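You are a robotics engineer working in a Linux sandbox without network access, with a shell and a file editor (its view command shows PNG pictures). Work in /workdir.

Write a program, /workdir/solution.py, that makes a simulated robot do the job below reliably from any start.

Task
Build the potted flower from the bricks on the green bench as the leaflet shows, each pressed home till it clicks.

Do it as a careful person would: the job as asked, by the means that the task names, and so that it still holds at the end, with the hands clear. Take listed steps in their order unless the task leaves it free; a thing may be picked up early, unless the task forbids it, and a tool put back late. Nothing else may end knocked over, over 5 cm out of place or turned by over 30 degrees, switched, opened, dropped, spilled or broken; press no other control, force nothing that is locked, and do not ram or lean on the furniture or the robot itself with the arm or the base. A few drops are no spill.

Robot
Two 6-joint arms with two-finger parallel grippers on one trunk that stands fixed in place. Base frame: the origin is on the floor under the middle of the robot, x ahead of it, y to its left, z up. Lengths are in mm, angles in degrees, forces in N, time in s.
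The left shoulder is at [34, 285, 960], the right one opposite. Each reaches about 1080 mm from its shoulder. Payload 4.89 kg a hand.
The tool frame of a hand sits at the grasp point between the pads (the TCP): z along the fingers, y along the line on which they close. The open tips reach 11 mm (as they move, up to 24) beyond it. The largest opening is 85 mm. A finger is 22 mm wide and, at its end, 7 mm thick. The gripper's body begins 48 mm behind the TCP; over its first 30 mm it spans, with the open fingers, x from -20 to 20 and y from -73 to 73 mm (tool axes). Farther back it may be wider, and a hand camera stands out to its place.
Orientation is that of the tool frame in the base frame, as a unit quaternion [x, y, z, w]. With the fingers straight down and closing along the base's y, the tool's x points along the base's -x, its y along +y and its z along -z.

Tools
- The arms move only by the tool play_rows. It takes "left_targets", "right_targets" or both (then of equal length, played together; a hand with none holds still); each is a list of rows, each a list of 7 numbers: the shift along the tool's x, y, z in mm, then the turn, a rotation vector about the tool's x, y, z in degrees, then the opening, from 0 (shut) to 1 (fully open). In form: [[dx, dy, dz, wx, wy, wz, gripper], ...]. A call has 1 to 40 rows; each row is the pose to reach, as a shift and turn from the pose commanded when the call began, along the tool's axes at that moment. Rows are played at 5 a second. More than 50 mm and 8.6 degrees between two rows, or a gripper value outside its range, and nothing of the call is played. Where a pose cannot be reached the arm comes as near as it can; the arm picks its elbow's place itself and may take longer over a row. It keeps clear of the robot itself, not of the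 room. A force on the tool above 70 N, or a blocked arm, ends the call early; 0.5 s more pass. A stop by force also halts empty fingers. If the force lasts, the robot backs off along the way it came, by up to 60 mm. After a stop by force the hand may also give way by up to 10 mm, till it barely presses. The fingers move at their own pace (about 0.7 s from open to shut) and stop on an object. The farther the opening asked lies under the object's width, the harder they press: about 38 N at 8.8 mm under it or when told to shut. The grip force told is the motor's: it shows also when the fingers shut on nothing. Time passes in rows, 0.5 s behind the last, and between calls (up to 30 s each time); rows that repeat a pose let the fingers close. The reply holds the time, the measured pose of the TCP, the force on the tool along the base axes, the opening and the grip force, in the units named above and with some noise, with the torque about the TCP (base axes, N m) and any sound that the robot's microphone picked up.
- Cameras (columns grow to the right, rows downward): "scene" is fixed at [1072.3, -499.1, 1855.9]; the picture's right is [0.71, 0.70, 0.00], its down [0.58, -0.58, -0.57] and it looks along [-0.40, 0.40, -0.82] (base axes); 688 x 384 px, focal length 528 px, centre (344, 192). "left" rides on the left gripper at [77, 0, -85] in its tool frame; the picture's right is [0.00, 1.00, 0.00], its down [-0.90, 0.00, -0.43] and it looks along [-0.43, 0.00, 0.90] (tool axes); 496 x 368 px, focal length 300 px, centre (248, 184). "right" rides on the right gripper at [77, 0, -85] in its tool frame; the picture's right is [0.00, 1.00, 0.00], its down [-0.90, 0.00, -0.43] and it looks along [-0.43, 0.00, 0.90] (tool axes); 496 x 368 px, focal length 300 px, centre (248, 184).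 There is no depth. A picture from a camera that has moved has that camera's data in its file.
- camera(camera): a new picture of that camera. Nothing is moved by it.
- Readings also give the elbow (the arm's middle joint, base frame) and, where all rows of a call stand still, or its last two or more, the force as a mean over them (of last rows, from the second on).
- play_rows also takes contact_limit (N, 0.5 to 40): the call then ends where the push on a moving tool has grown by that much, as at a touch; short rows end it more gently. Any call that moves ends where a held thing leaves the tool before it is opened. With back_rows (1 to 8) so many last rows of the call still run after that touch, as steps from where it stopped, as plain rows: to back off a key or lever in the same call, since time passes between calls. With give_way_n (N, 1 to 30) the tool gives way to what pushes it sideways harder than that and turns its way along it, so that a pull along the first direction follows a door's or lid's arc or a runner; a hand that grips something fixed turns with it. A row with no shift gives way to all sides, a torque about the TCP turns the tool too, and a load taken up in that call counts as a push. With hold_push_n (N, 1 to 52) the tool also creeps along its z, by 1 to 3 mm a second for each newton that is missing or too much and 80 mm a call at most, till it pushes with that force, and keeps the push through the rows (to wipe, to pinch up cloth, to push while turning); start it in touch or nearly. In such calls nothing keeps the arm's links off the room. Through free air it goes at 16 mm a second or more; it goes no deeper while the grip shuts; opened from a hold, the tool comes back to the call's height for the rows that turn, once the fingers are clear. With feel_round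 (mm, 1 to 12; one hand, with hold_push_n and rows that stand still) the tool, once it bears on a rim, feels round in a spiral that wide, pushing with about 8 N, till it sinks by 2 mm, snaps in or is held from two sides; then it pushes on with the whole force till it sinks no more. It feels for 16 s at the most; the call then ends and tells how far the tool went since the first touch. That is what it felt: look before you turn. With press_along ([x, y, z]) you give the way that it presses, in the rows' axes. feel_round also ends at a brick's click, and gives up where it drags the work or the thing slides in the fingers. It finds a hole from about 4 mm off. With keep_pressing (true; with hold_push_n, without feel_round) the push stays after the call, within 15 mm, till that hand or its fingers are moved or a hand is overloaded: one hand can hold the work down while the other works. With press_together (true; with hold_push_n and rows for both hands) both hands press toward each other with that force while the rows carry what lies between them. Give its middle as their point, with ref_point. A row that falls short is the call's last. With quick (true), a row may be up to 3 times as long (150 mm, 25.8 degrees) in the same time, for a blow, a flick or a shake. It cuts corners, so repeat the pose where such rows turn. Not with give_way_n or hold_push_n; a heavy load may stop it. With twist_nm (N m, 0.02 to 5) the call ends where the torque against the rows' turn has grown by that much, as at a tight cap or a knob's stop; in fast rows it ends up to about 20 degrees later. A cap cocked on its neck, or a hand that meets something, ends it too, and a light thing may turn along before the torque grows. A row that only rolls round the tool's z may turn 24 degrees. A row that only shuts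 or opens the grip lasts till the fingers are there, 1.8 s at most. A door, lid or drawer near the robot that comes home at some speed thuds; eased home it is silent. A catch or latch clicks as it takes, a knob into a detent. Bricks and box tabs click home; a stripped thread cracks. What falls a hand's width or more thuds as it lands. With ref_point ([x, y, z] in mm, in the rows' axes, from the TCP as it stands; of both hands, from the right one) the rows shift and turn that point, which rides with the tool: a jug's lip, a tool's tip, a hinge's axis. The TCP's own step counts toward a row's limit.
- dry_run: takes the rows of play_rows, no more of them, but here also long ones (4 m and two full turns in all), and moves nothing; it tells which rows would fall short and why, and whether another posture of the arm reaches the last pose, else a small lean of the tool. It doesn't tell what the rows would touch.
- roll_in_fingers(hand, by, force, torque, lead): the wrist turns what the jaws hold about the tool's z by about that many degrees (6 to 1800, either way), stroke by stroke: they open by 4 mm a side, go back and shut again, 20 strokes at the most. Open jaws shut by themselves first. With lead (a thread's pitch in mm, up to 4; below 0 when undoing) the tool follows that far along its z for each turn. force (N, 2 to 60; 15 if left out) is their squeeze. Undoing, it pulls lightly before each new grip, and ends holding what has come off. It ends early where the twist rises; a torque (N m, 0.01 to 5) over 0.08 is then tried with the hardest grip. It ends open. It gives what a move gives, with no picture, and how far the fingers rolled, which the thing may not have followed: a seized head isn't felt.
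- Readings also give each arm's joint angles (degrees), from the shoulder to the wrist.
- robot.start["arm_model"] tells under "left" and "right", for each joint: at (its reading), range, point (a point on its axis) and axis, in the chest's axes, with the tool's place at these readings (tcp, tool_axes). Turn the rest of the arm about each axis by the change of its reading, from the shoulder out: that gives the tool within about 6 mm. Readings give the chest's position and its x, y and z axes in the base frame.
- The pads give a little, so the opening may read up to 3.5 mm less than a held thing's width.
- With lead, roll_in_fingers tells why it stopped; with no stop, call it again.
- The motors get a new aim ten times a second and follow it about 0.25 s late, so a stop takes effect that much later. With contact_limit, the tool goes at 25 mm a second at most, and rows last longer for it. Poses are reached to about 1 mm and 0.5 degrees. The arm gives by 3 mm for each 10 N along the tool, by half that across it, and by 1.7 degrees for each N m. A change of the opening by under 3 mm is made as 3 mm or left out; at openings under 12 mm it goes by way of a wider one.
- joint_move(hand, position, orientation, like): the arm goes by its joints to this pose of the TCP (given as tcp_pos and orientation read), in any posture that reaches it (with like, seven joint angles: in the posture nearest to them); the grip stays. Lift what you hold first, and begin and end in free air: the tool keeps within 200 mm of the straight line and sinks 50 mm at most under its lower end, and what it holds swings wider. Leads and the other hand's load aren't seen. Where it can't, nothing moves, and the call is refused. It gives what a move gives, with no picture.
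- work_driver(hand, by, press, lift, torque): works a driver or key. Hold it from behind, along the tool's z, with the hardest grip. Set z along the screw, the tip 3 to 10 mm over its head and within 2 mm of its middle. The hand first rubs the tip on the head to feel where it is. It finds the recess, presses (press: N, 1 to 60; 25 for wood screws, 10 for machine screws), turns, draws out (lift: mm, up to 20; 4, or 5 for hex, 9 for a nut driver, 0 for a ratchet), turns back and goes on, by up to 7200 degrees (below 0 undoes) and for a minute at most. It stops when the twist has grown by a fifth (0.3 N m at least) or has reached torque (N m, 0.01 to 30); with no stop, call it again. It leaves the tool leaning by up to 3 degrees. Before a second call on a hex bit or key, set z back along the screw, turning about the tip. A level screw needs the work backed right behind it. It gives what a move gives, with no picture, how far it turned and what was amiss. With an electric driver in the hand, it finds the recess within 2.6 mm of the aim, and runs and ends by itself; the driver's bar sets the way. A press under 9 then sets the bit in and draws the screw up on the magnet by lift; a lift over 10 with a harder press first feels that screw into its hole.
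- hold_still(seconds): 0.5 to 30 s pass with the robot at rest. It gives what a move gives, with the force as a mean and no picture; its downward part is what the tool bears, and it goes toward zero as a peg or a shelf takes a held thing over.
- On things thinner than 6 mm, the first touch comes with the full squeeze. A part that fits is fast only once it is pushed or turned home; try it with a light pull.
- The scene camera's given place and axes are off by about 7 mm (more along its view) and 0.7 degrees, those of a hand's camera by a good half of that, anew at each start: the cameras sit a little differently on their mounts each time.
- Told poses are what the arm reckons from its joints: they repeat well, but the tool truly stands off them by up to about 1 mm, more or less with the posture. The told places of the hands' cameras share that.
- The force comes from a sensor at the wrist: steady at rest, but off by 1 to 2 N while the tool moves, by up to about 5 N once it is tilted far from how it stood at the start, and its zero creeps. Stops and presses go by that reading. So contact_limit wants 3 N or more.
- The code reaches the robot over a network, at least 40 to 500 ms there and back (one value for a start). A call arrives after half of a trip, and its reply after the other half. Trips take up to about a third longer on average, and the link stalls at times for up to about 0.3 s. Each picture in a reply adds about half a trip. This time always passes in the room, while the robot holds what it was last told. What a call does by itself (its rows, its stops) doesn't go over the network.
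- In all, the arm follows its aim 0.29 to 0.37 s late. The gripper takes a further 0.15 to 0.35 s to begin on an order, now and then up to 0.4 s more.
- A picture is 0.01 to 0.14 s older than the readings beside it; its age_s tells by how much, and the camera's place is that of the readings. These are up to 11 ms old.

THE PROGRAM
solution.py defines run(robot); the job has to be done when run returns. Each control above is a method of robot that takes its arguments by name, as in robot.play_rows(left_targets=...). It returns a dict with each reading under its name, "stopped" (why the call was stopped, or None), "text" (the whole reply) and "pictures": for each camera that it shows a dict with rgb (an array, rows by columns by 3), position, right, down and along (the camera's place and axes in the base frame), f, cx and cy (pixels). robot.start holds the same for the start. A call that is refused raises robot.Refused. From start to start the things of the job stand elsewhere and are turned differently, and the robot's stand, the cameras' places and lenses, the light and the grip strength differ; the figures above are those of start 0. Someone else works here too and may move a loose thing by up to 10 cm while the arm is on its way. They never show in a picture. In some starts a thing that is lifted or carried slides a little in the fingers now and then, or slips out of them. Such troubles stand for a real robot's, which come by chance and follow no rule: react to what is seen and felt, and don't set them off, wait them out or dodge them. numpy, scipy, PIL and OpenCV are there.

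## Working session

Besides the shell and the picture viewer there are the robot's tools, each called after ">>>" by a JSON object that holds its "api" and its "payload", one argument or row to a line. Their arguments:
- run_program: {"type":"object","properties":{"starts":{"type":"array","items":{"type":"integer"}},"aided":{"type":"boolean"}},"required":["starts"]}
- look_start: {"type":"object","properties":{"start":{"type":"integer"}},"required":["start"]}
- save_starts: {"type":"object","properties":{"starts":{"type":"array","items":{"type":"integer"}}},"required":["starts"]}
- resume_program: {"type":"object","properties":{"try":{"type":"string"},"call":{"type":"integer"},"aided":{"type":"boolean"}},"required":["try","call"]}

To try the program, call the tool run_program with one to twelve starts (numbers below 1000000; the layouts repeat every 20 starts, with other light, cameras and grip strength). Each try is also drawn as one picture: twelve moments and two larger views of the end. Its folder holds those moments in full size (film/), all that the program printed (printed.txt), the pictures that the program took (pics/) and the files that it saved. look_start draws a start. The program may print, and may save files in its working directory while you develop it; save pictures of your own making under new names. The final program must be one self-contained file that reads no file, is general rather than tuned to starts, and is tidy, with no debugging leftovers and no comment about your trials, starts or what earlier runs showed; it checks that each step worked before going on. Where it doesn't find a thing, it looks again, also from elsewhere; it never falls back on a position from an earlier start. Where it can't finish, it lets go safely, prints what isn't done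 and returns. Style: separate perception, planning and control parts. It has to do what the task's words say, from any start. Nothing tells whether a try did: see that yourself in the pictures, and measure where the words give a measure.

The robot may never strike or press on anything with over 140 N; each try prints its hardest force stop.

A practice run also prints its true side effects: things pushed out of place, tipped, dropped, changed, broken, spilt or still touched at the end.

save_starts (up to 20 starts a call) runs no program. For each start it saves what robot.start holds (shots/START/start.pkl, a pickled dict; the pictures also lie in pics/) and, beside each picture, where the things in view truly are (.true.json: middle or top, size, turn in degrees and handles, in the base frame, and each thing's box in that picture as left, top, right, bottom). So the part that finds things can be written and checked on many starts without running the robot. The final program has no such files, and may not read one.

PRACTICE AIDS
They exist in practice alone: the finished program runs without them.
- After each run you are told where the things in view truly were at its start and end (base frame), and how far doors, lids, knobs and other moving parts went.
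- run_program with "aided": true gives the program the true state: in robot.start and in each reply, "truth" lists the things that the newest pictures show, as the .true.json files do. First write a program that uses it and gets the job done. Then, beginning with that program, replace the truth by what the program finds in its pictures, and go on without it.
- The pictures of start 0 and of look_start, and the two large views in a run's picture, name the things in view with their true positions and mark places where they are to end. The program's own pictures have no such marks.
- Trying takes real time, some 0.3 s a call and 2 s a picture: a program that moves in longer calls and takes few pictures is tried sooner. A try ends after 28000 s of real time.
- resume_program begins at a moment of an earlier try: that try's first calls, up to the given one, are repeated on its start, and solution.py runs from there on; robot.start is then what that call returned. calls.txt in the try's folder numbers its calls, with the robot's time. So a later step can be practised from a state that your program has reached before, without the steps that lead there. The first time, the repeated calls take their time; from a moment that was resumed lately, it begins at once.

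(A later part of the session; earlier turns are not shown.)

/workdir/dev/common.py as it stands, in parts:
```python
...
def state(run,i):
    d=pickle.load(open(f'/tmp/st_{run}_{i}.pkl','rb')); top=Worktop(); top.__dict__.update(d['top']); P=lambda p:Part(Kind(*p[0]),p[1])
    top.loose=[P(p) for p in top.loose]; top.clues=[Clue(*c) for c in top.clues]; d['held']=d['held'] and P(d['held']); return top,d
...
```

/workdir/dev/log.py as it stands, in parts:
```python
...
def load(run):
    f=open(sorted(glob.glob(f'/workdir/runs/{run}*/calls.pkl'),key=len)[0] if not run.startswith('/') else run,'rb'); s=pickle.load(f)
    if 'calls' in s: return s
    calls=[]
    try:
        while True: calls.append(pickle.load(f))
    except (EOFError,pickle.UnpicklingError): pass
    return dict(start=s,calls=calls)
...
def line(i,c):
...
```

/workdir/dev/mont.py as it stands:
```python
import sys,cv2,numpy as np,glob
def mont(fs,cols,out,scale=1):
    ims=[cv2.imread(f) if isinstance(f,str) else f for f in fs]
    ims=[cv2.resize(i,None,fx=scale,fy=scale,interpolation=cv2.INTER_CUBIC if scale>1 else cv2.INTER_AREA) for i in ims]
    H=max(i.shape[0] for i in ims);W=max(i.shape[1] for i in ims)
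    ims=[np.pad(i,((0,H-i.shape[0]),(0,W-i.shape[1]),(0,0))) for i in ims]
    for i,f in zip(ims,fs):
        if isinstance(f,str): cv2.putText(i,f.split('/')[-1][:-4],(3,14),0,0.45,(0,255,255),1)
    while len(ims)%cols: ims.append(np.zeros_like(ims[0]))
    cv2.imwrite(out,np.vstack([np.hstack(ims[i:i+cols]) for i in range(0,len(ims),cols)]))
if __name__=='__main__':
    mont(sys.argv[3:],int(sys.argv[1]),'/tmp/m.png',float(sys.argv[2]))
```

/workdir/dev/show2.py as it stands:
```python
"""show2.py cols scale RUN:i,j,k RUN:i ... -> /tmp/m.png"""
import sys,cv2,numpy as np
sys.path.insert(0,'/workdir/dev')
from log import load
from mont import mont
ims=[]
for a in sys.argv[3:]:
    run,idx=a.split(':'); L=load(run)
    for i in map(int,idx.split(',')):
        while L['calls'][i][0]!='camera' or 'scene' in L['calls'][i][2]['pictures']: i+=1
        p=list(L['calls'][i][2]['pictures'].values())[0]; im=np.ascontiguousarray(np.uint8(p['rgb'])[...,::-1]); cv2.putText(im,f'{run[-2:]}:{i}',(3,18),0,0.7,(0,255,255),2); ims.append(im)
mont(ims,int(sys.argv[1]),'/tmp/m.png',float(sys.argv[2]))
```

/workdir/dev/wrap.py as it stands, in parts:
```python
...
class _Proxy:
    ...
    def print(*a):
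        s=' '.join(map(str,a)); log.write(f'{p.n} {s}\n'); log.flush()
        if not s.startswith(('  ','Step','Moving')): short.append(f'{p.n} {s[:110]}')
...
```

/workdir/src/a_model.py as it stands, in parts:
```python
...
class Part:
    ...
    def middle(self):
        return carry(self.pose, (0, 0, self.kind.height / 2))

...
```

View /workdir/runs/024_start48/film.png

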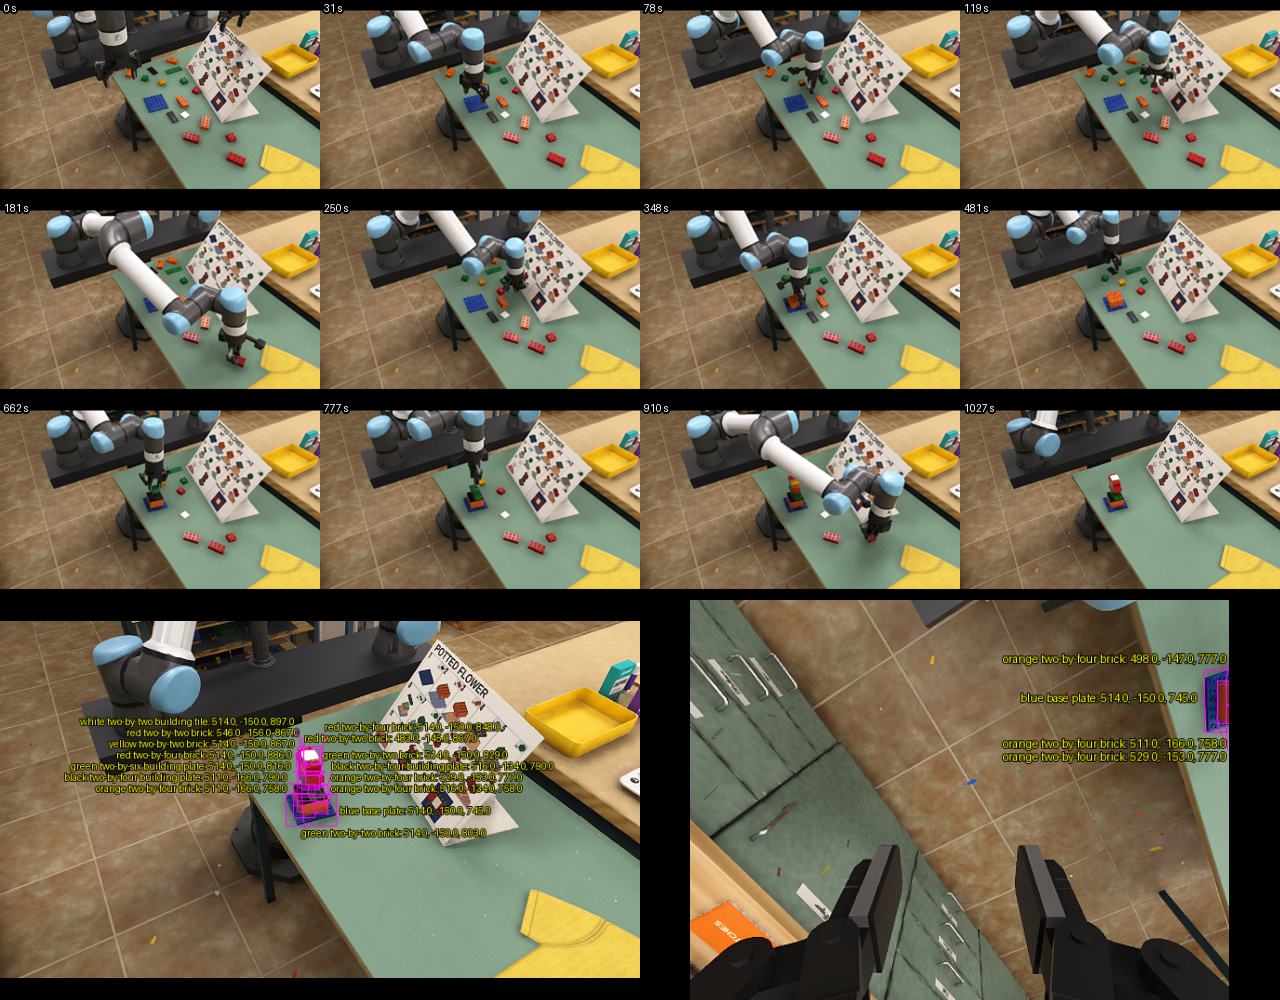

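```bash
cd /workdir && python3 - <<'EOF'
import sys; sys.path.insert(0,'dev')
from log import *
L=load('024_start48')
for i,c in enumerate(L['calls']):
    r=c[2]
    if r.get('stopped') and 'contact_limit' not in c[1]: print(line(i,c)); print(r['stopped'])
    elif r.get('stopped') and ('70' in r['stopped'] or 'force' in r['stopped']): print(i,r['stopped'])
EOF
sed -n 60,140p runs/024_start48/log.txt; python3 dev/show2.py 3 1 024_start48:73,78,82,84,91,100
```

```text
23 stopped in row 22 (right hand): the force on the tool changed by as much as was asked; the commanded pose now lies on the row's line, as far along as the tool got
26 stopped in row 22 (right hand): the force on the tool changed by as much as was asked; the commanded pose now lies on the row's line, as far along as the tool got
55 stopped in row 13 (right hand): the force on the tool changed by as much as was asked; the commanded pose now lies on the row's line, as far along as the tool got
68 stopped in row 13 (right hand): the force on the tool changed by as much as was asked; the commanded pose now lies on the row's line, as far along as the tool got
113 stopped in row 4 (right hand): the force on the tool changed by as much as was asked; the commanded pose now lies on the row's line, as far along as the tool got
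134 stopped in row 3 (right hand): the force on the tool changed by as much as was asked; the commanded pose now lies on the row's line, as far along as the tool got
156 stopped in row 4 (right hand): the force on the tool changed by as much as was asked; the commanded pose now lies on the row's line, as far along as the tool got
177 stopped in row 4 (right hand): the force on the tool changed by as much as was asked; the commanded pose now lies on the row's line, as far along as the tool got
199 stopped in row 4 (right hand): the force on the tool changed by as much as was asked; the commanded pose now lies on the row's line, as far along as the tool got
202 stopped in row 4 (right hand): the force on the tool changed by as much as was asked; the commanded pose now lies on the row's line, as far along as the tool got
205 stopped in row 4 (right hand): the force on the tool changed by as much as was asked; the commanded pose now lies on the row's line, as far along as the tool got
217 stopped in row 13 (right hand): the force on the tool changed by as much as was asked; the commanded pose now lies on the row's line, as far along as the tool got
228 stopped in row 4 (right hand): the force on the tool changed by as much as was asked; the commanded pose now lies on the row's line, as far along as the tool got
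231 stopped in row 4 (right hand): the force on the tool changed by as much as was asked; the commanded pose now lies on the row's line, as far along as the tool got
257 stopped in row 13 (right hand): the force on the tool changed by as much as was asked; the commanded pose now lies on the row's line, as far along as the tool got
265 stopped in row 12 (right hand): the force on the tool changed by as much as was asked; the commanded pose now lies on the row's line, as far along as the tool got
276 stopped in row 4 (right hand): the force on the tool changed by as much as was asked; the commanded pose now lies on the row's line, as far along as the tool got
288 stopped in row 12 (right hand): the force on the tool changed by as much as was asked; the commanded pose now lies on the row's line, as far along as the tool got
298 stopped in row 4 (right hand): the force on the tool changed by as much as was asked; the commanded pose now lies on the row's line, as far along as the tool got
302 t638 play r n6 g0 {'hold_push_n': 30} p[ 514.9 -135.9  800.6] (80, -1) F[-0.8  0.1  1.8] w63.7 click stopped in row 6 (right hand): the force on the tool passed its limit 
stopped in row 6 (right hand): the force on the tool passed its limit at 70 N (the readings are from after the stop); the commanded pose is now the measured one
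319 stopped in row 4 (right hand): the force on the tool changed by as much as was asked; the commanded pose now lies on the row's line, as far along as the tool got
322 stopped in row 3 (right hand): the force on the tool changed by as much as was asked; the commanded pose now lies on the row's line, as far along as the tool got
325 stopped in row 4 (right hand): the force on the tool changed by as much as was asked; the commanded pose now lies on the row's line, as far along as the tool got
328 stopped in row 4 (right hand): the force on the tool changed by as much as was asked; the commanded pose now lies on the row's line, as far along as the tool got
339 stopped in row 12 (right hand): the force on the tool changed by as much as was asked; the commanded pose now lies on the row's line, as far along as the tool got
349 stopped in row 4 (right hand): the force on the tool changed by as much as was asked; the commanded pose now lies on the row's line, as far along as the tool got
369 stopped in row 4 (right hand): the force on the tool changed by as much as was asked; the commanded pose now lies on the row's line, as far along as the tool got
389 stopped in row 3 (right hand): the force on the tool changed by as much as was asked; the commanded pose now lies on the row's line, as far along as the tool got
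392 stopped in row 4 (right hand): the force on the tool changed by as much as was asked; the commanded pose now lies on the row's line, as far along as the tool got
412 stopped in row 4 (right hand): the force on the tool changed by as much as was asked; the commanded pose now lies on the row's line, as far along as the tool got
432 stopped in row 4 (right hand): the force on the tool changed by as much as was asked; the commanded pose now lies on the row's line, as far along as the tool got
450 stopped in row 4 (right hand): the force on the tool changed by as much as was asked; the commanded pose now lies on the row's line, as far along as the tool got
469 stopped in row 4 (right hand): the force on the tool changed by as much as was asked; the commanded pose now lies on the row's line, as far along as the tool got
481 stopped in row 12 (right hand): the force on the tool changed by as much as was asked; the commanded pose now lies on the row's line, as far along as the tool got
492 stopped in row 4 (right hand): the force on the tool changed by as much as was asked; the commanded pose now lies on the row's line, as far along as the tool got
299    first 3.0
304    end -3.7 [-3.7]
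307    confirm True [0.86 1.   1.   0.9 ] -0.2
307 Step 4: the black 2x4 plate is pressed home.
320    touch [0.7 0.3 4.7]
323    touch [ 0.7 -0.4  4.6]
326    touch [ 0.6 -0.3  3.6]
329    touch [-0.  -0.3  3.2]
329    first 3.2
333    end 0.1 [0.3]
336    confirm True [0.91 1.   1.   0.94] 0.8
336 Step 5: the green 2x2 brick is pressed home.
350    touch [-0.1  0.3  2.6]
350    first 2.6
354    end -0.2 [-0.2]
357    confirm True [0.93 1.   1.   0.92] 0.7
357 Step 6: the green 2x6 plate is pressed home.
370    touch [0.3 0.9 2.8]
370    first 2.8
374    end 0.1 [0.]
377    confirm True [0.88 1.   1.   0.98] 0.3
377 Step 7: the green 2x2 brick is pressed home.
390    touch [-0.3 -0.4  3.8]
393    touch [ 0.  -0.4  3.7]
393    first 3.7
397    end 1.0 [1.]
400    confirm True [0.94 0.83 1.   0.93] 0.4
400 Step 8: the red 2x4 brick is pressed home.
413    touch [-0.2 -0.4  4. ]
413    first 4.0
417    end 0.1 [0.1]
420    confirm True [0.96 1.   1.   0.95] 0.6
420 Step 9: the yellow 2x2 brick is pressed home.
433    touch [-0.   0.3  2.6]
433    first 2.6
435    end 0.1 [0.1]
438    confirm True [0.94 1.   1.   0.95] 1.0
438 Step 9: the red 2x2 brick is pressed home.
451    touch [-0.1  0.2  1.2]
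451    first 1.2
453    end -0.8 [-0.8]
456    confirm True [0.94 1.   1.   0.89] -0.4
456 Step 9: the red 2x2 brick is pressed home.
470    touch [ 0.1 -0.1  3. ]
470    first 3.0
475    end -0.4 [-0.5]
478    confirm True [0.91 1.   1.   0.93] 0.7
478 Step 10: the red 2x4 brick is pressed home.
493    touch [ 0.7 -0.2  3.1]
493    first 3.1
497    end -0.0 [-0.1]
500    confirm True [0.99 1.   1.   0.  ] 1.3
500 Step 11: the white 2x2 tile is pressed home.
500 The potted flower is built.
```

View /tmp/m.png

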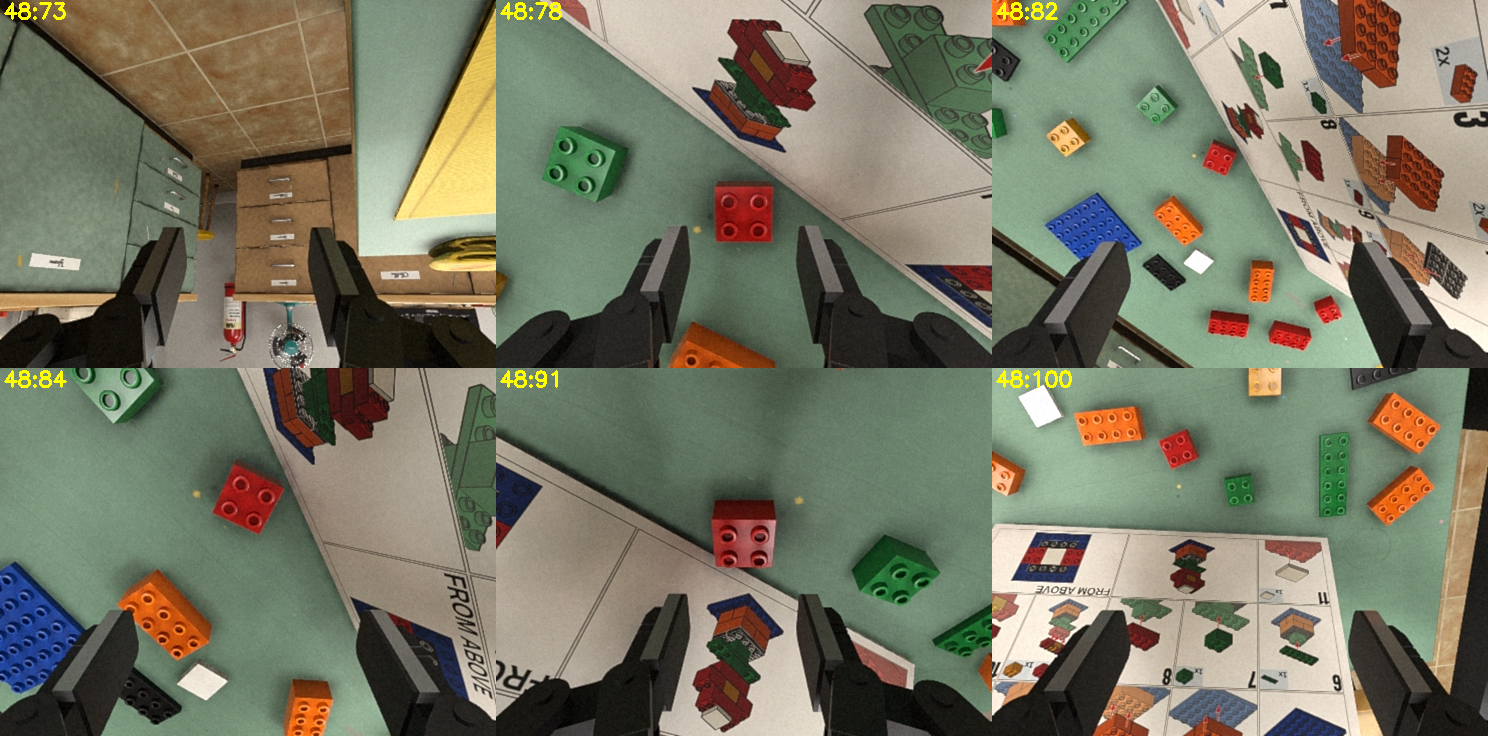

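```bash
cd /workdir && python3 dev/log.py 024_start48 296 307; python3 dev/log.py 024_start48 228 245;  python3 dev/show2.py 3 1 024_start48:61,67,71; cat src/b_see3.py | sed -n 1,330p
```

```text
296 t626 play r n10 g0 {'contact_limit': 5.0} p[ 513.8 -133.9  809.9] (79, 0) F[-0.4  0.8  0.7] w63.7  
297 t628 play r n3 g0  p[ 514.3 -135.4  810.1] (79, 0) F[-0.3  1.3  0.3] w63.7  
298 t629 play r n4 g0 {'contact_limit': 4} p[ 514.3 -135.7  807.3] (80, -1) F[0.  1.4 0.2] w63.7  stopped in row 4 (right hand): the force on the tool changed by as muc
299 t632 play r n6 g0 {'hold_push_n': 8} p[ 514.3 -135.7  807.3] (80, 0) F[-2.3  0.3  7.6] w63.7  
300 t634 play r n6 g0 {'hold_push_n': 14} p[ 514.3 -135.8  807.1] (80, -1) F[-2.8  2.5 14.8] w63.7  
301 t636 play r n6 g0 {'hold_push_n': 21} p[ 514.6 -135.7  806.3] (80, -1) F[-3.8  1.8 19.9] w63.7  
302 t638 play r n6 g0 {'hold_push_n': 30} p[ 514.9 -135.9  800.6] (80, -1) F[-0.8  0.1  1.8] w63.7 click stopped in row 6 (right hand): the force on the tool passed its limit 
303 t640 play r n6 g0 {'hold_push_n': 1} p[ 515.6 -134.8  800.6] (80, -1) F[-0.6  0.8  0. ] w63.7  
304 t642 play r n3 g76  p[ 515.6 -134.8  800.6] (80, -1) F[-0.6  0.6  0.1] w76.2  
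305 t644 play r n6 g76  p[ 514.2 -136.   859.2] (79, 0) F[-0.5  0.8 -0.1] w76.2  
306 camera right
228 t505 play r n4 g0 {'contact_limit': 4} p[ 508.1 -167.6  809.6] (80, 0) F[-0.1  0.6  0.7] w63.7  stopped in row 4 (right hand): the force on the tool changed by as muc
229 t507 play r n3 g0  p[ 506.1 -168.   811.6] (80, 1) F[-0.1  0.7 -0.1] w63.7  
230 t508 play r n3 g0  p[ 507.6 -168.   811.6] (79, 0) F[-0.9  0.4 -0.4] w63.7  
231 t510 play r n4 g0 {'contact_limit': 4} p[ 507.8 -167.9  809.6] (80, 1) F[0.2 0.  1. ] w63.7  stopped in row 4 (right hand): the force on the tool changed by as muc
232 t512 play r n6 g0 {'hold_push_n': 8} p[ 507.9 -168.2  809.4] (80, 0) F[-2.9  0.9  9.3] w63.7  
233 t514 play r n6 g0 {'hold_push_n': 14} p[ 507.9 -168.2  809.1] (80, 0) F[-1.8 -0.4 13. ] w63.7  
234 t516 play r n6 g0 {'hold_push_n': 21} p[ 507.8 -168.1  809. ] (80, 0) F[-3.5 -1.1 22. ] w63.7  
235 t518 play r n6 g0 {'hold_push_n': 30} p[ 508.4 -168.3  801.3] (80, 0) F[-2.3 -0.4 24.5] w63.7  
236 t521 play r n6 g0 {'hold_push_n': 1} p[ 508.  -168.4  801.7] (80, 1) F[0.3 0.4 0.8] w63.7  
237 t523 play r n6 g0 {'hold_push_n': 8} p[ 508.1 -168.4  801.5] (80, 1) F[-1.1 -0.3  7.5] w63.7  
238 t525 play r n6 g0 {'hold_push_n': 14} p[ 507.9 -168.4  801.4] (80, 0) F[ 1.3  0.5 12.2] w63.7  
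239 t527 play r n6 g0 {'hold_push_n': 21} p[ 507.9 -168.4  801.3] (80, 0) F[-1.2 -0.4 19.7] w63.7  
240 t529 play r n6 g0 {'hold_push_n': 30} p[ 508.  -168.4  801.2] (80, 0) F[-2.8 -1.4 30.1] w63.7  
241 t531 play r n6 g0 {'hold_push_n': 1} p[ 508.  -168.3  801.5] (80, 1) F[0.1 0.5 1.1] w63.7  
242 camera right
243 t533 play r n3 g0  p[ 507.6 -168.5  807.4] (80, 1) F[ 0.3  0.3 -0.9] w63.7  
244 camera right


Fit = namedtuple("Fit", "part edges filled covered seen")


def grown(mask, pixels):
    return cv2.dilate(np.uint8(mask), cv2.getStructuringElement(cv2.MORPH_ELLIPSE, (2 * pixels + 1,) * 2)) > 0


def opened(mask, pixels):
    """The mask without its thin shreds."""
    return cv2.morphologyEx(np.uint8(mask), cv2.MORPH_OPEN, np.ones((pixels, pixels), np.uint8)) > 0


def closed(mask, pixels):
    """The mask without its small holes."""
    return cv2.morphologyEx(np.uint8(mask), cv2.MORPH_CLOSE, np.ones((pixels, pixels), np.uint8)) > 0


def colour_mask(view, colour):
    return closed(opened(view.shows(colour, "grey") if colour in ("black", "white") else view.shows(colour), 3), 5)


Blob = namedtuple("Blob", "mask middle inland")


def blobs(view, mask, ground, level, least=200, most=16000):
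    """The mask's patches of a likely size (in square mm), each with the share of its rim that lies on the ground."""
    count, numbers, stats, middles = cv2.connectedComponentsWithStats(np.uint8(mask))
    for number in range(1, count):
        area = stats[number, cv2.CC_STAT_AREA]
        if area > 40 and least < area / view.scale_at(view.on_level(middles[number], level)) ** 2 < most:
            patch = numbers == number
            rim = grown(patch, 7) & ~grown(patch, 3) & view.open_field
            if rim.any() and ground[rim].mean() > 0.2:
                yield Blob(patch, middles[number], ground[rim].mean())


def blob_frame(view, blob, level):
    """The middle and the diagonal of the smallest rectangle round a blob, seen as lying at that level."""
    middle, sides, _ = cv2.minAreaRect(np.float32(view.on_level(np.argwhere(blob)[:, ::-1] + 0.5, level)[:, :2]))
    return middle, np.hypot(*sides)


def weigh(view, part, mask, free, others):
    """How far a part's edges and silhouette agree with the picture and with the mask of its colour."""
    match, shape = judge_loose(view, part, others), view.silhouette([part])
    near = grown(shape, min(int(6 * view.scale_at(part.middle)), 20) + 2)
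    common, shown = (shape & mask).sum(), (shape & free).sum()
    return Fit(part, match.edges, common / max(shown, 1), (common + 1) / ((near & mask).sum() + 1),
               min(match.seen, shown / max(shape.sum(), 1)))


def merit(fit):
    return 1.5 * fit.edges + fit.filled + fit.covered


def fit_blob(view, blob, free, kind, bench, others):
    """The best way for a part to stand upright on the bench in a blob."""
    middle, diagonal = blob_frame(view, blob, bench + kind.height / 2)
    is_whole = not (grown(blob, 3) & ~free).any()
    radius = np.clip((diagonal - np.hypot(*kind.size[:2])) / 2, 7 if is_whole else kind.size[0] / 2, 50)
    frame = find_near(view, [Part(kind, np.eye(4))], level_pose(*middle, bench, 0), radius,
                      np.arange(0, kind.symmetry, 7.5), others, view.spread)
    return weigh(view, Part(kind, frame), blob, free, others)


def either_way_up(view, part, others):
    """The part as it was fitted or, if its studs hardly show and its underside shows better, turned over."""
    match = judge(view, [part], others)
    if part.kind.studded and match.pattern < 0.65:
        guess = part.pose @ pose((0, 0, part.kind.top), (180, 0, 0))
        other = Part(part.kind, find_near(view, [Part(part.kind, np.eye(4))], guess, 4, (0,), others, view.spread))
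        if judge(view, [other], others).edges > match.edges + 0.1:
            return other
    return part


def parts_in_blob(view, blob, free, colour, bench, others):
    """The parts, lying flat on the bench, that explain a blob."""
    found, kinds = [], [kind for kind in KINDS if kind.colour == colour]
    while blob.sum() > 60 and len(found) < 4:
        best = max((fit_blob(view, blob, free, kind, bench, others) for kind in kinds), key=merit)
        taken = grown(view.silhouette([best.part]), 2)
        could_be_longer = best.part.kind.long < max(kind.long for kind in kinds)
        if (best.seen < 0.7 or best.edges < 0.6 or best.filled < 0.65 or best.covered < 0.78 or merit(best) < 2.65
                or could_be_longer and free[grown(taken, 2)].mean() < 0.97):
            break
        found.append(put_down(either_way_up(view, best.part, others), bench))
        blob = opened(blob & ~taken, 5)
    return found


class Outline:
    """What one view tells of a part that lies at an odd angle: the patch it must cover, and where it cannot be."""

    WAYS = np.stack([np.cos(np.arange(16) * np.pi / 8), np.sin(np.arange(16) * np.pi / 8)])

    def __init__(self, view, patch, allowed, spot):
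        self.view, self.patch, self.scale = view, patch, view.scale_at(spot)
        pixels = np.argwhere(patch)[:, ::-1] + 0.5
        self.middle, self.extent = pixels.mean(0), (pixels @ self.WAYS).max(0)
        self.astray = cv2.distanceTransform(np.uint8(~allowed), cv2.DIST_L2, 3)

    def misfit(self, points):
        """For each set of corner points: the mean square (mm) of how far it strays and how far it falls short."""
        pixels = self.view.project(points)
        misses = (self.view.look_up(self.astray, pixels), self.extent - (pixels @ self.WAYS).max(1))
        return sum(np.mean(np.clip(miss / self.scale, 0, 12) ** 2, 1) for miss in misses)


def meeting_point(outlines, guess):
    """The point nearest to the rays through the middles of the outlines."""
    weight, pull = 0.002 * np.eye(3), 0.002 * guess
    for outline in outlines:
        eye = outline.view.camera[:3, 3]
        ray = outline.view.on_level(outline.middle, guess[2]) - eye
        across = np.eye(3) - np.outer(ray, ray) / (ray @ ray)
        weight, pull = weight + across, pull + across @ eye
    return np.linalg.solve(weight, pull)


def poses_in_outlines(outlines, kind, spot, bench, others):
    """A few different poses in which a part would show in these outlines, found by a random search."""
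    studs = CORNERS[1::2] * (*(kind.size[:2] / 2 - 4.6), kind.top) if kind.studded else np.zeros((0, 3))
    body = np.vstack([CORNERS, CORNERS[:4] * (0, 1, 1)]) + (0, 0, 1)
    shape = np.vstack([body * kind.size / 2, studs]) - (0, 0, kind.top / 2)
    solids = [(part.pose @ pose((0, 0, part.kind.height / 2)), part.kind.size / 2) for part in others
              if np.linalg.norm(part.middle - spot) < 110]
    dice = np.random.default_rng(0)

    def misfit(turns, middles):
        points = middles[:, None] + shape @ turns.transpose(0, 2, 1)
        inner = np.concatenate([points, (points + middles[:, None]) / 2], 1)
        sunk = np.minimum(box_gaps(inner, 0.0, solids, 0.0), points[..., 2].min(1) - bench)
        return sum(outline.misfit(points) for outline in outlines) + 0.3 * sunk ** 2

    turns = Rotation.from_quat(dice.normal(size=(4000, 4))).as_matrix()
    middles = spot + dice.normal(0, 4, (len(turns), 3))
    kept = np.argsort(misfit(turns, middles))[:400:4]
    turns, middles, chains = turns[kept], middles[kept], np.arange(len(kept))
    for step in np.geomspace(1, 0.06, 30):
        change = step * dice.normal(size=(16, len(chains), 6)) * (np.arange(16) > 0)[:, None, None]
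        turns = Rotation.from_rotvec(0.16 * change[..., :3].reshape(-1, 3)).as_matrix() @ np.tile(turns, (16, 1, 1))
        middles = (middles + 4 * change[..., 3:]).reshape(-1, 3)
        costs = misfit(turns, middles)
        kept = costs.reshape(16, -1).argmin(0) * len(chains) + chains
        turns, middles, costs = turns[kept], middles[kept], costs[kept]
    frames = []
    for turn, middle in zip(turns[np.argsort(costs)], middles[np.argsort(costs)]):
        frame = pose(middle)
        frame[:3, :3] = turn
        if all(turn_between(frame @ pose(turn=(0, 0, angle)), other) > 12
               for other in frames for angle in range(0, 360, kind.symmetry)):
            frames += [frame, frame @ pose(turn=(180, 0, 0))]
    return [frame @ pose((0, 0, -kind.top / 2)) for frame in frames[:8]]


def levelled(part, bench):
    """The part laid flat on the bench, if it nearly lies so."""
    axis = np.abs(part.pose[2, :3]).argmax()
    up = part.pose[:3, axis] * np.sign(part.pose[2, axis])
    if up[2] < np.cos(np.radians(3)) or part.lowest > bench + 2.5:
        return part
    return put_down(squared(part, up, (0, 0, 1)), bench)


def locate(outlines, kinds, spot, bench, others):
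    """The part, lying at any angle and height, that best explains the outlines of several views; or None."""
    views, fits = [outline.view for outline in outlines], []
    for kind in kinds:
        for frame in poses_in_outlines(outlines, kind, spot, bench, others):
            part = Part(kind, frame)
            part = Part(kind, settle(views, [Part(kind, np.eye(4))], frame, (4,) * 3 + (8,) * 3, others,
                                     pose(part.middle), (7, 5) + FINE_REACHES))
            matches = [judge_loose(view, part, others) for view in views]
            covered = [grown(outline.view.silhouette([part]), 2)[outline.patch].mean() for outline in outlines]
            if part.lowest > bench - 3 and not any(clash(part, other) for other in others):
                fits.append(Fit(part, *np.mean(matches, 0)[:2], np.mean(covered), 1.0))
    best = max(fits, key=merit, default=None)
    if best is None or best.edges < 0.55 or best.filled < 0.6 or best.covered < 0.85:
        return None
    return levelled(best.part, bench)


def held_pose(view, held):
    """Where the part truly sits between the fingers (tool frame), or None if it does not show there."""
    group, expected, mask = [Part(held.kind, np.eye(4))], view.tool @ held.pose, colour_mask(view, held.kind.colour)
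    pivot, sliding = view.tool @ pose(held.middle), (5, 1, 4, 0.5, 6, 0.7)

    def fit(guess, spread, reaches=FINE_REACHES):
        part = Part(held.kind, settle([view], group, guess, spread, pivot=pivot, reaches=reaches))
        return weigh(view, part, mask, view.open_field, ())

    def search(pitch):
        trials = [pivot @ pose((x, 0, z), (0, pitch, 0)) @ inverse(pivot) @ expected
                  for x in range(-18, 19, 3) for z in range(-6, 16, 3)]
        return fit(sweep(view, group, trials, shift_grid(3, 1.5)), sliding)

    firm, loose = fit(expected, (3, 1, 0.4, 0.3, 0.4, 0.5)), fit(expected, sliding, (7, 5) + FINE_REACHES)
    has_slid = distance(firm.part.pose, loose.part.pose) > 1.2 or turn_between(firm.part.pose, loose.part.pose) > 1.2
    best = loose if loose.edges > firm.edges + (0.0 if has_slid else 0.05) else firm
    if max(firm.edges, loose.edges) < 0.75:
        fits = [search(pitch) for pitch in range(-30, 31, 6)]
        best = max([best, *(other for other in fits if other.covered > best.covered - 0.03)], key=merit)
    return inverse(view.tool) @ best.part.pose if best.edges > 0.6 else None


def seat_pose(view, top, held):
    """Where the next part belongs. The plant may lean a little, so only its top layers are gone by."""
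    place, model = SLOTS[top.built].place, assembly(np.eye(4), top.built)
    upper = [part for part in model if part.pose[2, 3] + part.kind.height > place[2, 3] - BRICK - 2]
    lower = moved([part for part in model if part not in upper], top.base)
    seat = settle([view], upper, top.base, (1.5, 1.5, 0.4, 0.3, 0.3, 1), held + lower,
                  pose(carry(top.base, place[:3, 3])), FINE_REACHES[1:]) @ place
    return level_pose(*seat[:3, 3], heading(seat[:3, 0]))


def plant_came_along(before, after, top, held):
    """Whether the plant has left its place between two views, for which the hand rose with the held part."""
    def support(view, frame):
        return judge(view, moved(model, frame), moved([held], view.tool)).edges

    model = assembly(np.eye(4), top.built)
    frame = find_near(before, model, top.base, 15, (-6, 0, 6), moved([held], before.tool), before.spread)
    lifted = after.tool @ inverse(before.tool) @ frame
    print("   stick", np.round([support(before, frame), support(after, frame), support(after, lifted)], 2))  # DEBUG
    return support(after, frame) < max(support(after, lifted), 0.8 * support(before, frame), 0.55)


def part_in_slot(view, base, number):
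    """A slot's part as it shows in the view, and how well it shows."""
    *below, part = assembly(base, number + 1)
    part = Part(part.kind, settle([view], [Part(part.kind, np.eye(4))], part.pose, (0.7, 0.7, 3, 1, 1, 0.7), below,
                                  pose(part.middle), (7, 5) + FINE_REACHES))
    return part, judge(view, [part], below)


def perched(view, kind, plant):
    """The ways for a part to stand on one of the plant's top layers, judged by edges that are not the plant's."""
    rest, group, base = view.beyond(plant), [Part(kind, np.eye(4))], plant[0].pose
    for level in sorted({round(part.pose[2, 3] + part.kind.top) for part in plant})[-3:]:
        frame = find_near(rest, group, shifted(base, (0, 0, level - 0.5 - base[2, 3])), 45,
                          np.arange(0, kind.symmetry, 7.5))
        part = Part(kind, settle([view], group, frame, (3, 3, 1.5, 3, 3, 3), plant))
        match = judge_loose(rest, part, plant)
        if (match.edges > 0.68 and match.colour > 0.45 and match.seen > 0.25
                and is_over(part, plant, 6) and not any(clash(part, other) for other in plant)):
            yield part


def is_borne_out(match):
    return match.edges > 0.7 and match.colour > 0.45 and match.seen > 0.5


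def calibrate(views, base):
    """How the camera truly sits against its told place, from close views of the bare base plate; None if unsure."""
    plate = [Part(BASE, np.eye(4))]
    fits = [(view, find_near(view, plate, base, 18, range(-6, 7, 3), spread=ANY_HEIGHT)) for view in views]
    fits = [(view, fit) for view, fit in fits if judge(view, moved(plate, fit)).edges > 0.65]
    corners, spread = corners_of(plate[0].box), np.array([4, 4, 10, 0.4, 0.4, 0.4, 20, 20, 20])

    def sights(numbers):
        frame = base @ level_pose(*numbers[6:8], 0, numbers[8])
        return [(view, view.told @ pose(numbers[:3], numbers[3:6]), plate, frame, ()) for view, _ in fits]

    def misses(numbers):
        return np.array([view.pinhole(carry(inverse(camera) @ frame, corners)) - view.project(carry(fit, corners))
                         for (view, camera, _, frame, _), (_, fit) in zip(sights(numbers), fits)])

    while len(fits) >= 3:
        rough = least_squares(lambda numbers: np.append(misses(numbers), numbers / spread), np.zeros(9)).x
        errors = np.mean(misses(rough) ** 2, (1, 2))
        if np.sqrt(errors.mean()) < 1.2:
            numbers = rough + align(lambda change: sights(rough + change), spread, FINE_REACHES[2:])
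            return pose(numbers[:3], numbers[3:6])
        del fits[errors.argmax()]
    return None


CELL = 15.0
CELLS = np.stack(np.meshgrid(np.arange(0, 1230, CELL), np.arange(-1230, 1230, CELL), indexing="ij"), -1)
Clue = namedtuple("Clue", "colour spot")


def cells_near(spot, radius):
    return np.linalg.norm(CELLS - spot[:2], axis=2) < radius


def well_seen(cameras, points):
    """For each hand camera and point: whether a part there would show whole and large enough."""
    local = (points - cameras[:, None, :3, 3]) @ cameras[:, :3, :3]
    depth = np.maximum(local[..., 2], 1.0)
    return ((depth < 480) & (np.abs(local[..., 0]) + 40 < 0.78 * depth)
            & (local[..., 1] - 40 > -0.58 * depth) & (local[..., 1] + 20 < 0.16 * depth))


class Worktop:
    """What the pictures so far tell about the bench and the things on it."""

    def __init__(self):
        self.height = USUAL_BENCH_HEIGHT
        self.leaflet, self.leaflet_margin, self.caution = None, 30.0, 1.0
        self.base, self.built = None, 0
        self.loose, self.clues = [], []
        self.fresh, self.plant_is_fresh = [], False
        self.cluttered, self.hinted = np.zeros((2, *CELLS.shape[:2]), bool)
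        self.looked, self.bench_votes = np.zeros((2, *CELLS.shape[:2]))

    @property
    def cells(self):
        return np.dstack([CELLS, np.full(CELLS.shape[:2], self.height)])

    @property
    def bare(self):
        return self.bench_votes > 0

    @property
    def plant(self):
        return [] if self.base is None else assembly(self.base, self.built)

    @property
    def fixtures(self):
        return [] if self.leaflet is None else leaflet_boxes(self.leaflet, self.leaflet_margin * self.caution)

    @property
    def interest(self):
        """How much each cell is worth looking at."""
        return (0.02 + grown(self.bare, 4) + 40 * self.hinted) * 0.1 ** self.looked
```

View /tmp/m.png

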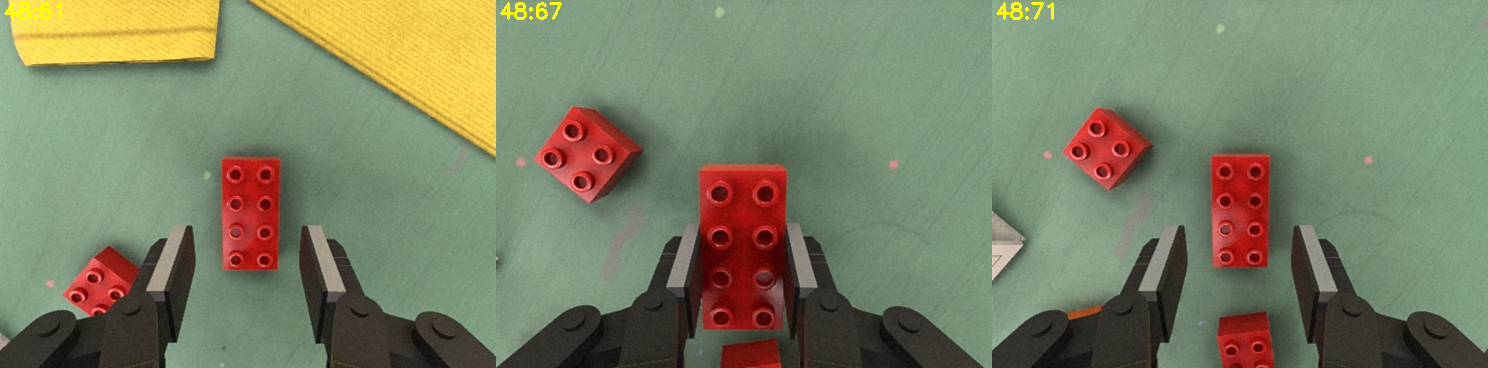

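```bash
cd /workdir && export OMP_NUM_THREADS=1; sed -n 330,533p src/b_see3.py; python3 dev/state.py 024_start48 47 59 72; cat > /tmp/t.py <<'EOF'
import sys; sys.path.insert(0,'/workdir/dev')
exec(open('/workdir/dev/common.py').read())
for i in (47,59,72):
    top,d=state('024_start48',i); print(i,[(str(p.kind),p.middle.round()) for p in top.loose if p.kind.colour=='yellow'])
EOF
python3 /tmp/t.py; python3 dev/log.py 024_start48 28 60 | grep -B1 camera | cut -c1-110
```

```text
    def parts(self, without=None, built=None):
        """The loose parts but one and the plant, as it is or when it has grown so far."""
        plant = self.plant if built is None else assembly(self.base, built)
        return plant + [part for part in self.loose if part is not without]

    def missing(self, held=()):
        """The kinds of which fewer lie in sight than the rest of the flower needs."""
        needed, known = [slot.kind for slot in SLOTS[self.built:]], [part.kind for part in (*self.loose, *held)]
        return [kind for kind in KINDS if needed.count(kind) > known.count(kind)]

    def hint(self, spot, radius, afresh=True):
        near = cells_near(spot, radius)
        self.hinted |= near
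        if afresh:
            self.looked[near] = 0

    def is_over_bench(self, spot):
        return spot[2] > self.height - 30 and (cells_near(spot, 80) & self.bare).any()

    def add_clue(self, colour, spot):
        """Notes a place where a part of that colour seems to be, though it could not be made out."""
        self.clues = [clue for clue in self.clues if clue.colour != colour or np.linalg.norm(clue.spot - spot) > 40]
        self.clues.append(Clue(colour, spot))

    def suspect_plant(self):
        """Adds the top of the plant as the last place to look at closely for each missing colour."""
        spot = carry(self.base, (0, 0, self.plant[-1].pose[2, 3] + self.plant[-1].kind.top - self.height + 10))
        self.clues = [Clue(kind.colour, spot) for kind in self.missing()[:2]] + self.clues

    def doubt(self, part):
        """Forgets a part that was not as expected, so that it is looked for afresh."""
        self.loose = [other for other in self.loose if other is not part]
        self.hint(part.middle, 130)

    def set_height(self, height):
        lift = pose((0, 0, height - self.height))
        self.height, self.base, self.loose = height, lift @ self.base, moved(self.loose, lift)

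    def unexplained(self, view, parts):
        """A mask of the picture without the leaflet and these parts."""
        known = view.cover(corners_of(box) for box in self.fixtures[:1]) | grown(view.silhouette(parts), 2)
        return view.open_field & ~known

    def spot_behind(self, view, pixel):
        """Where the middle of a part that shows at this pixel may be: on the plant, or else on the bench."""
        ray = view.on_level(pixel, self.height + np.arange(170, 9, -5)[:, None])
        gaps = box_gaps(ray[:, None], 0.0, [part.box for part in self.plant], 20.0)
        return next((spot for spot, gap in zip(ray, gaps) if gap < 6), ray[-1])

    def note_bench(self, view, held=()):
        """Lets the view vote on each cell: for it if it shows the bench, against it if it shows something unknown.

        Furniture farther off may have the bench's colour, so a hand's camera has a say only where it looks
        down steeply, and only one patch counts: by preference one that goes on from the known bench.
        """
        eye, pixels = view.camera[:3, 3], view.project(self.cells)
        within = cells_near(eye, np.inf if view.opening is None else eye[2] - self.height)
        patches = cv2.connectedComponents(np.uint8(opened(view.shows("bench"), 3)))[1]
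        shares = np.bincount(view.look_up(patches, pixels)[within], 1 + 9 * self.bare[within], minlength=2)
        bench = closed(patches == 1 + shares[1:].argmax(), 5) & view.open_field
        votes = np.where(bench, 1, -1 * self.unexplained(view, [*self.parts(), *held]))
        self.bench_votes = np.clip(self.bench_votes + within * view.look_up(votes, pixels), -3, 3)

    def take_overview(self, view):
        """From the fixed camera: where the bench lies, and where something of a wanted colour shows."""
        self.note_bench(view)
        free, level = self.unexplained(view, self.plant + self.loose), self.height + 10
        for colour in {kind.colour for kind in self.missing() + [BASE]}:
            for blob in blobs(view, colour_mask(view, colour) & free, view.shows("bench"), level, least=400):
                self.hint(view.on_level(blob.middle, level), 20)

    def take_in(self, view, held=()):
        """From a hand's camera: brings the plant and the loose parts up to date."""
        self.follow_plant(view, list(held))
        free = self.unexplained(view, self.plant + list(held))
        self.follow_loose(view, free, list(held))
        self.note_bench(view, held)
        if self.plant_is_fresh and not self.missing(held):
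            self.clues, self.hinted[:] = [], False
        in_sight = view.look_up(free, view.project(self.cells))
        self.looked += in_sight & well_seen(view.camera[None], self.cells.reshape(-1, 3)).reshape(in_sight.shape)

    def follow_plant(self, view, held):
        model, found = assembly(np.eye(4), self.built), None
        in_front = held + [part for part in self.loose if not part.stands_on(self.height)]

        def fit(parts, guess, radius, angles):
            frame = find_near(view, parts, guess, radius, angles, in_front, view.spread)
            match = judge(view, moved(parts, frame), in_front)
            return frame if match.edges > 0.65 and match.colour > 0.5 and match.seen > 0.5 else None

        is_due = self.base is not None and judge(view, self.plant, in_front).seen > 0.5
        if is_due:
            found = fit(model, self.base, 6, (0,))
        if is_due and found is None and not held:
            found = fit(assembly(np.eye(4), self.built + 1), self.base, 6, (0,))
        if found is None:
            yaw, level = 0 if self.base is None else heading(self.base[:3, 0]), self.height + PLATE
            blue = colour_mask(view, BASE.colour) & self.unexplained(view, held if is_due else held + self.plant)
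            for blob in blobs(view, blue, view.shows("bench"), level, least=900):
                guess = level_pose(*blob_frame(view, blob.mask, level)[0], self.height, yaw)
                if found is None:
                    guess = find_near(view, model, guess, 40, range(-42, 43, 6), in_front, view.spread)
                    found = fit(model, guess, 8, (-3, 0, 3))
        self.plant_is_fresh = found is not None
        if found is not None:
            self.base = level_pose(*found[:2, 3], self.height, heading(found[:3, 0]))
        elif is_due:
            self.hint(self.base[:3, 3], 150, afresh=False)

    def follow_part(self, view, part, mask, free, others):
        """Whether a known part is due to show in the view, and the part as it shows there or None."""
        on_bench = part.stands_on(self.height)
        if (view.blur_at(part.middle) > 2 * part.blur + 2
                or (weigh(view, part, mask, free, others) if on_bench else judge(view, [part], others)).seen < 0.5):
            return False, None
        frame = find_near(view, [Part(part.kind, np.eye(4))], part.pose, 4, (0,), others, view.spread)
        if on_bench:
            fit = weigh(view, Part(part.kind, frame), mask, free, others)
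            shows = fit.covered > 0.88 and (fit.edges > 0.8 or fit.edges > 0.68 and merit(fit) > 2.6)
        else:
            match = judge(view, [Part(part.kind, frame)], others)
            shows = match.edges > 0.55 and match.colour > 0.55
        return True, put_down(Part(part.kind, frame), part.lowest) if shows else None

    def sharpest(self, view, part):
        """The part as it was just seen, unless that agrees with what a sharper picture has told."""
        blur = view.blur_at(part.middle)
        return next((old for old in self.loose if old.kind == part.kind and 1.5 * old.blur < blur
                     and distance(old.pose, part.pose) < 4 * blur), Part(part.kind, part.pose, blur))

    def with_parts_on_plant(self, view, known):
        """The known parts and any that stand loose on the plant; of two in one place, the one that shows better."""
        part, match = part_in_slot(view, self.base, self.built)
        missing, found = self.missing(), [part] if is_borne_out(match) else []
        if len(missing) < 3:
            found += [part for kind in missing for part in perched(view, kind, self.plant)]
        for part in found:
            rivals = [part] + [other for other in known if clash(part, other)]
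            best = max(rivals, key=lambda rival: judge(view, [rival], self.plant).edges)
            known = [other for other in known if other not in rivals] + [best]
        return known

    def follow_loose(self, view, free, held):
        others = self.plant + held
        masks = {kind.colour: colour_mask(view, kind.colour) & free for kind in KINDS}
        fresh, unseen = [], []
        for part in self.loose:
            is_due, seen = self.follow_part(view, part, masks[part.kind.colour], free, others)
            if seen:
                fresh.append(seen)
            elif is_due and view.shows("bench")[view.silhouette([part]) & view.open_field].mean() > 0.6:
                self.hint(part.middle, 130)
            else:
                unseen.append(part)
        if self.plant_is_fresh and self.built < len(SLOTS) and not held:
            fresh = self.with_parts_on_plant(view, fresh)
        free, puzzles = free & ~grown(view.silhouette(fresh), 2), []
        ground = view.shows("bench") | grown(view.silhouette(fresh + others), 2)
        for colour, mask in masks.items():
            for blob in blobs(view, mask & free, ground, self.height + 10):
                found = parts_in_blob(view, blob.mask, free, colour, self.height, others)
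                fresh += [part for part in found if not any(clash(part, other) for other in fresh + others)]
                if not found and blob.inland > 0.6 and not view.look_up(view.silhouette(unseen), blob.middle):
                    puzzles.append(Clue(colour, self.spot_behind(view, blob.middle)))
        self.fresh = fresh = list(dict.fromkeys(self.sharpest(view, part) for part in fresh))
        self.loose = fresh + [part for part in unseen if not any(clash(part, other) for other in fresh)]
        for clue in puzzles:
            if self.is_over_bench(clue.spot):
                self.add_clue(*clue)
        self.clues = [clue for clue in self.clues
                      if not any(part.kind.colour == clue.colour and np.linalg.norm(part.middle - clue.spot) < 25
                                 for part in fresh)]

    def outline_near(self, view, colour, spot):
        """The outline of the unexplained patch of that colour that shows nearest to a spot, or None."""
        known, mask = self.plant + self.loose, colour_mask(view, colour)
        free = self.unexplained(view, [part for part in known if part.kind.colour == colour])
        ground, pixel = view.shows("bench") | ~self.unexplained(view, known), view.project(spot)
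        near = [blob for blob in blobs(view, opened(mask & free, 3), ground, spot[2], least=60)
                if np.linalg.norm(blob.middle - pixel) < 90 * view.scale_at(spot) and blob.inland > 0.45]
        if not near:
            return None
        main = min(near, key=lambda blob: np.linalg.norm(blob.middle - pixel) / np.sqrt(blob.mask.sum()))
        hiding = view.silhouette([part for part in known if part.kind.colour != colour and part.kind != BASE])
        return Outline(view, main.mask, mask | hiding | ~view.open_field, spot)

    def add_stray(self, outlines, colour, spot):
        """Makes out a missing part from its outlines in several views."""
        kinds = [kind for kind in self.missing() if kind.colour == colour]
        part = locate(outlines, kinds, spot, self.height, self.plant + self.loose)
        if part:
            self.loose.append(part)


def clash(first, second):
    """Whether two parts would have to stand in each other."""
    def inside(part, other):
        frame, half = other.box
        core = carry(part.box[0], np.vstack([CORNERS, np.zeros(3)]) * np.maximum(part.box[1] - 6, 0))
        return (np.abs(carry(inverse(frame), core)) < half).all(1).any()

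    return inside(first, second) or inside(second, first)
end at 72
47 [('yellow 2x2 brick', array([409., -53., 749.])), ('yellow 2x2 brick', array([1106., -301.,  749.]))]
59 [('yellow 2x2 brick', array([409., -53., 749.])), ('yellow 2x2 brick', array([1106., -301.,  749.]))]
72 [('yellow 2x2 brick', array([409., -53., 749.])), ('yellow 2x2 brick', array([1106., -301.,  749.]))]
28 t89 play r n10 g85  p[ 673.9  -29.7 1020.5] (62, 0) F[-0.8  0.4  0. ] w85.1  
29 camera right
30 t93 play r n12 g85  p[ 450.6 -104.9 1019.3] (-231, 0) F[ 0.3 -0.2  0.5] w85.1  
31 camera right
32 t98 play r n9 g85  p[ 674.8  -30.3 1019.2] (-238, 0) F[-0.3 -0.1  0. ] w85.1  
33 camera right
34 t102 play r n11 g85  p[442.6  74.8 850.1] (-240, 0) F[ 0.4 -0.2  0.5] w85.1  
35 camera right
36 t108 play r n22 g85  p[433.9  61.6 851.3] (-20, -25) F[-1.5 -0.5  0.2] w85.1  
37 camera right
38 t112 play r n7 g85  p[565.1  44.4 850.5] (-20, 0) F[-0.5  0.2  0.3] w85.1  
39 camera right
--
41 t120 play r n3 g85  p[561.   40.1 852.2] (-220, -25) F[ 0.6  0.2 -0.6] w85.1  
42 camera right
43 t125 play r n14 g85  p[534.2  33.7 848.5] (60, -25) F[-0.9 -0.1 -0.6] w85.1  
44 camera right
45 t128 play r n8 g85  p[548.2  74.8 848.4] (80, 0) F[-0.1  0.  -0.3] w85.1  
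46 camera right
47 t143 play r n13 g76  p[ 253.8 -159.1  818.2] (39, 15) F[0.5 0.9 0.3] w76.5  
48 camera right
--
53 t155 play r n8 g0  p[272.   18.1 793.4] (51, 15) F[0.3 0.7 0.1] w63.7  
54 camera right
--
57 t163 play r n6 g76  p[272.5  18.7 818.5] (50, 15) F[ 0.4  0.8 -0.5] w75.5  
58 camera right
```

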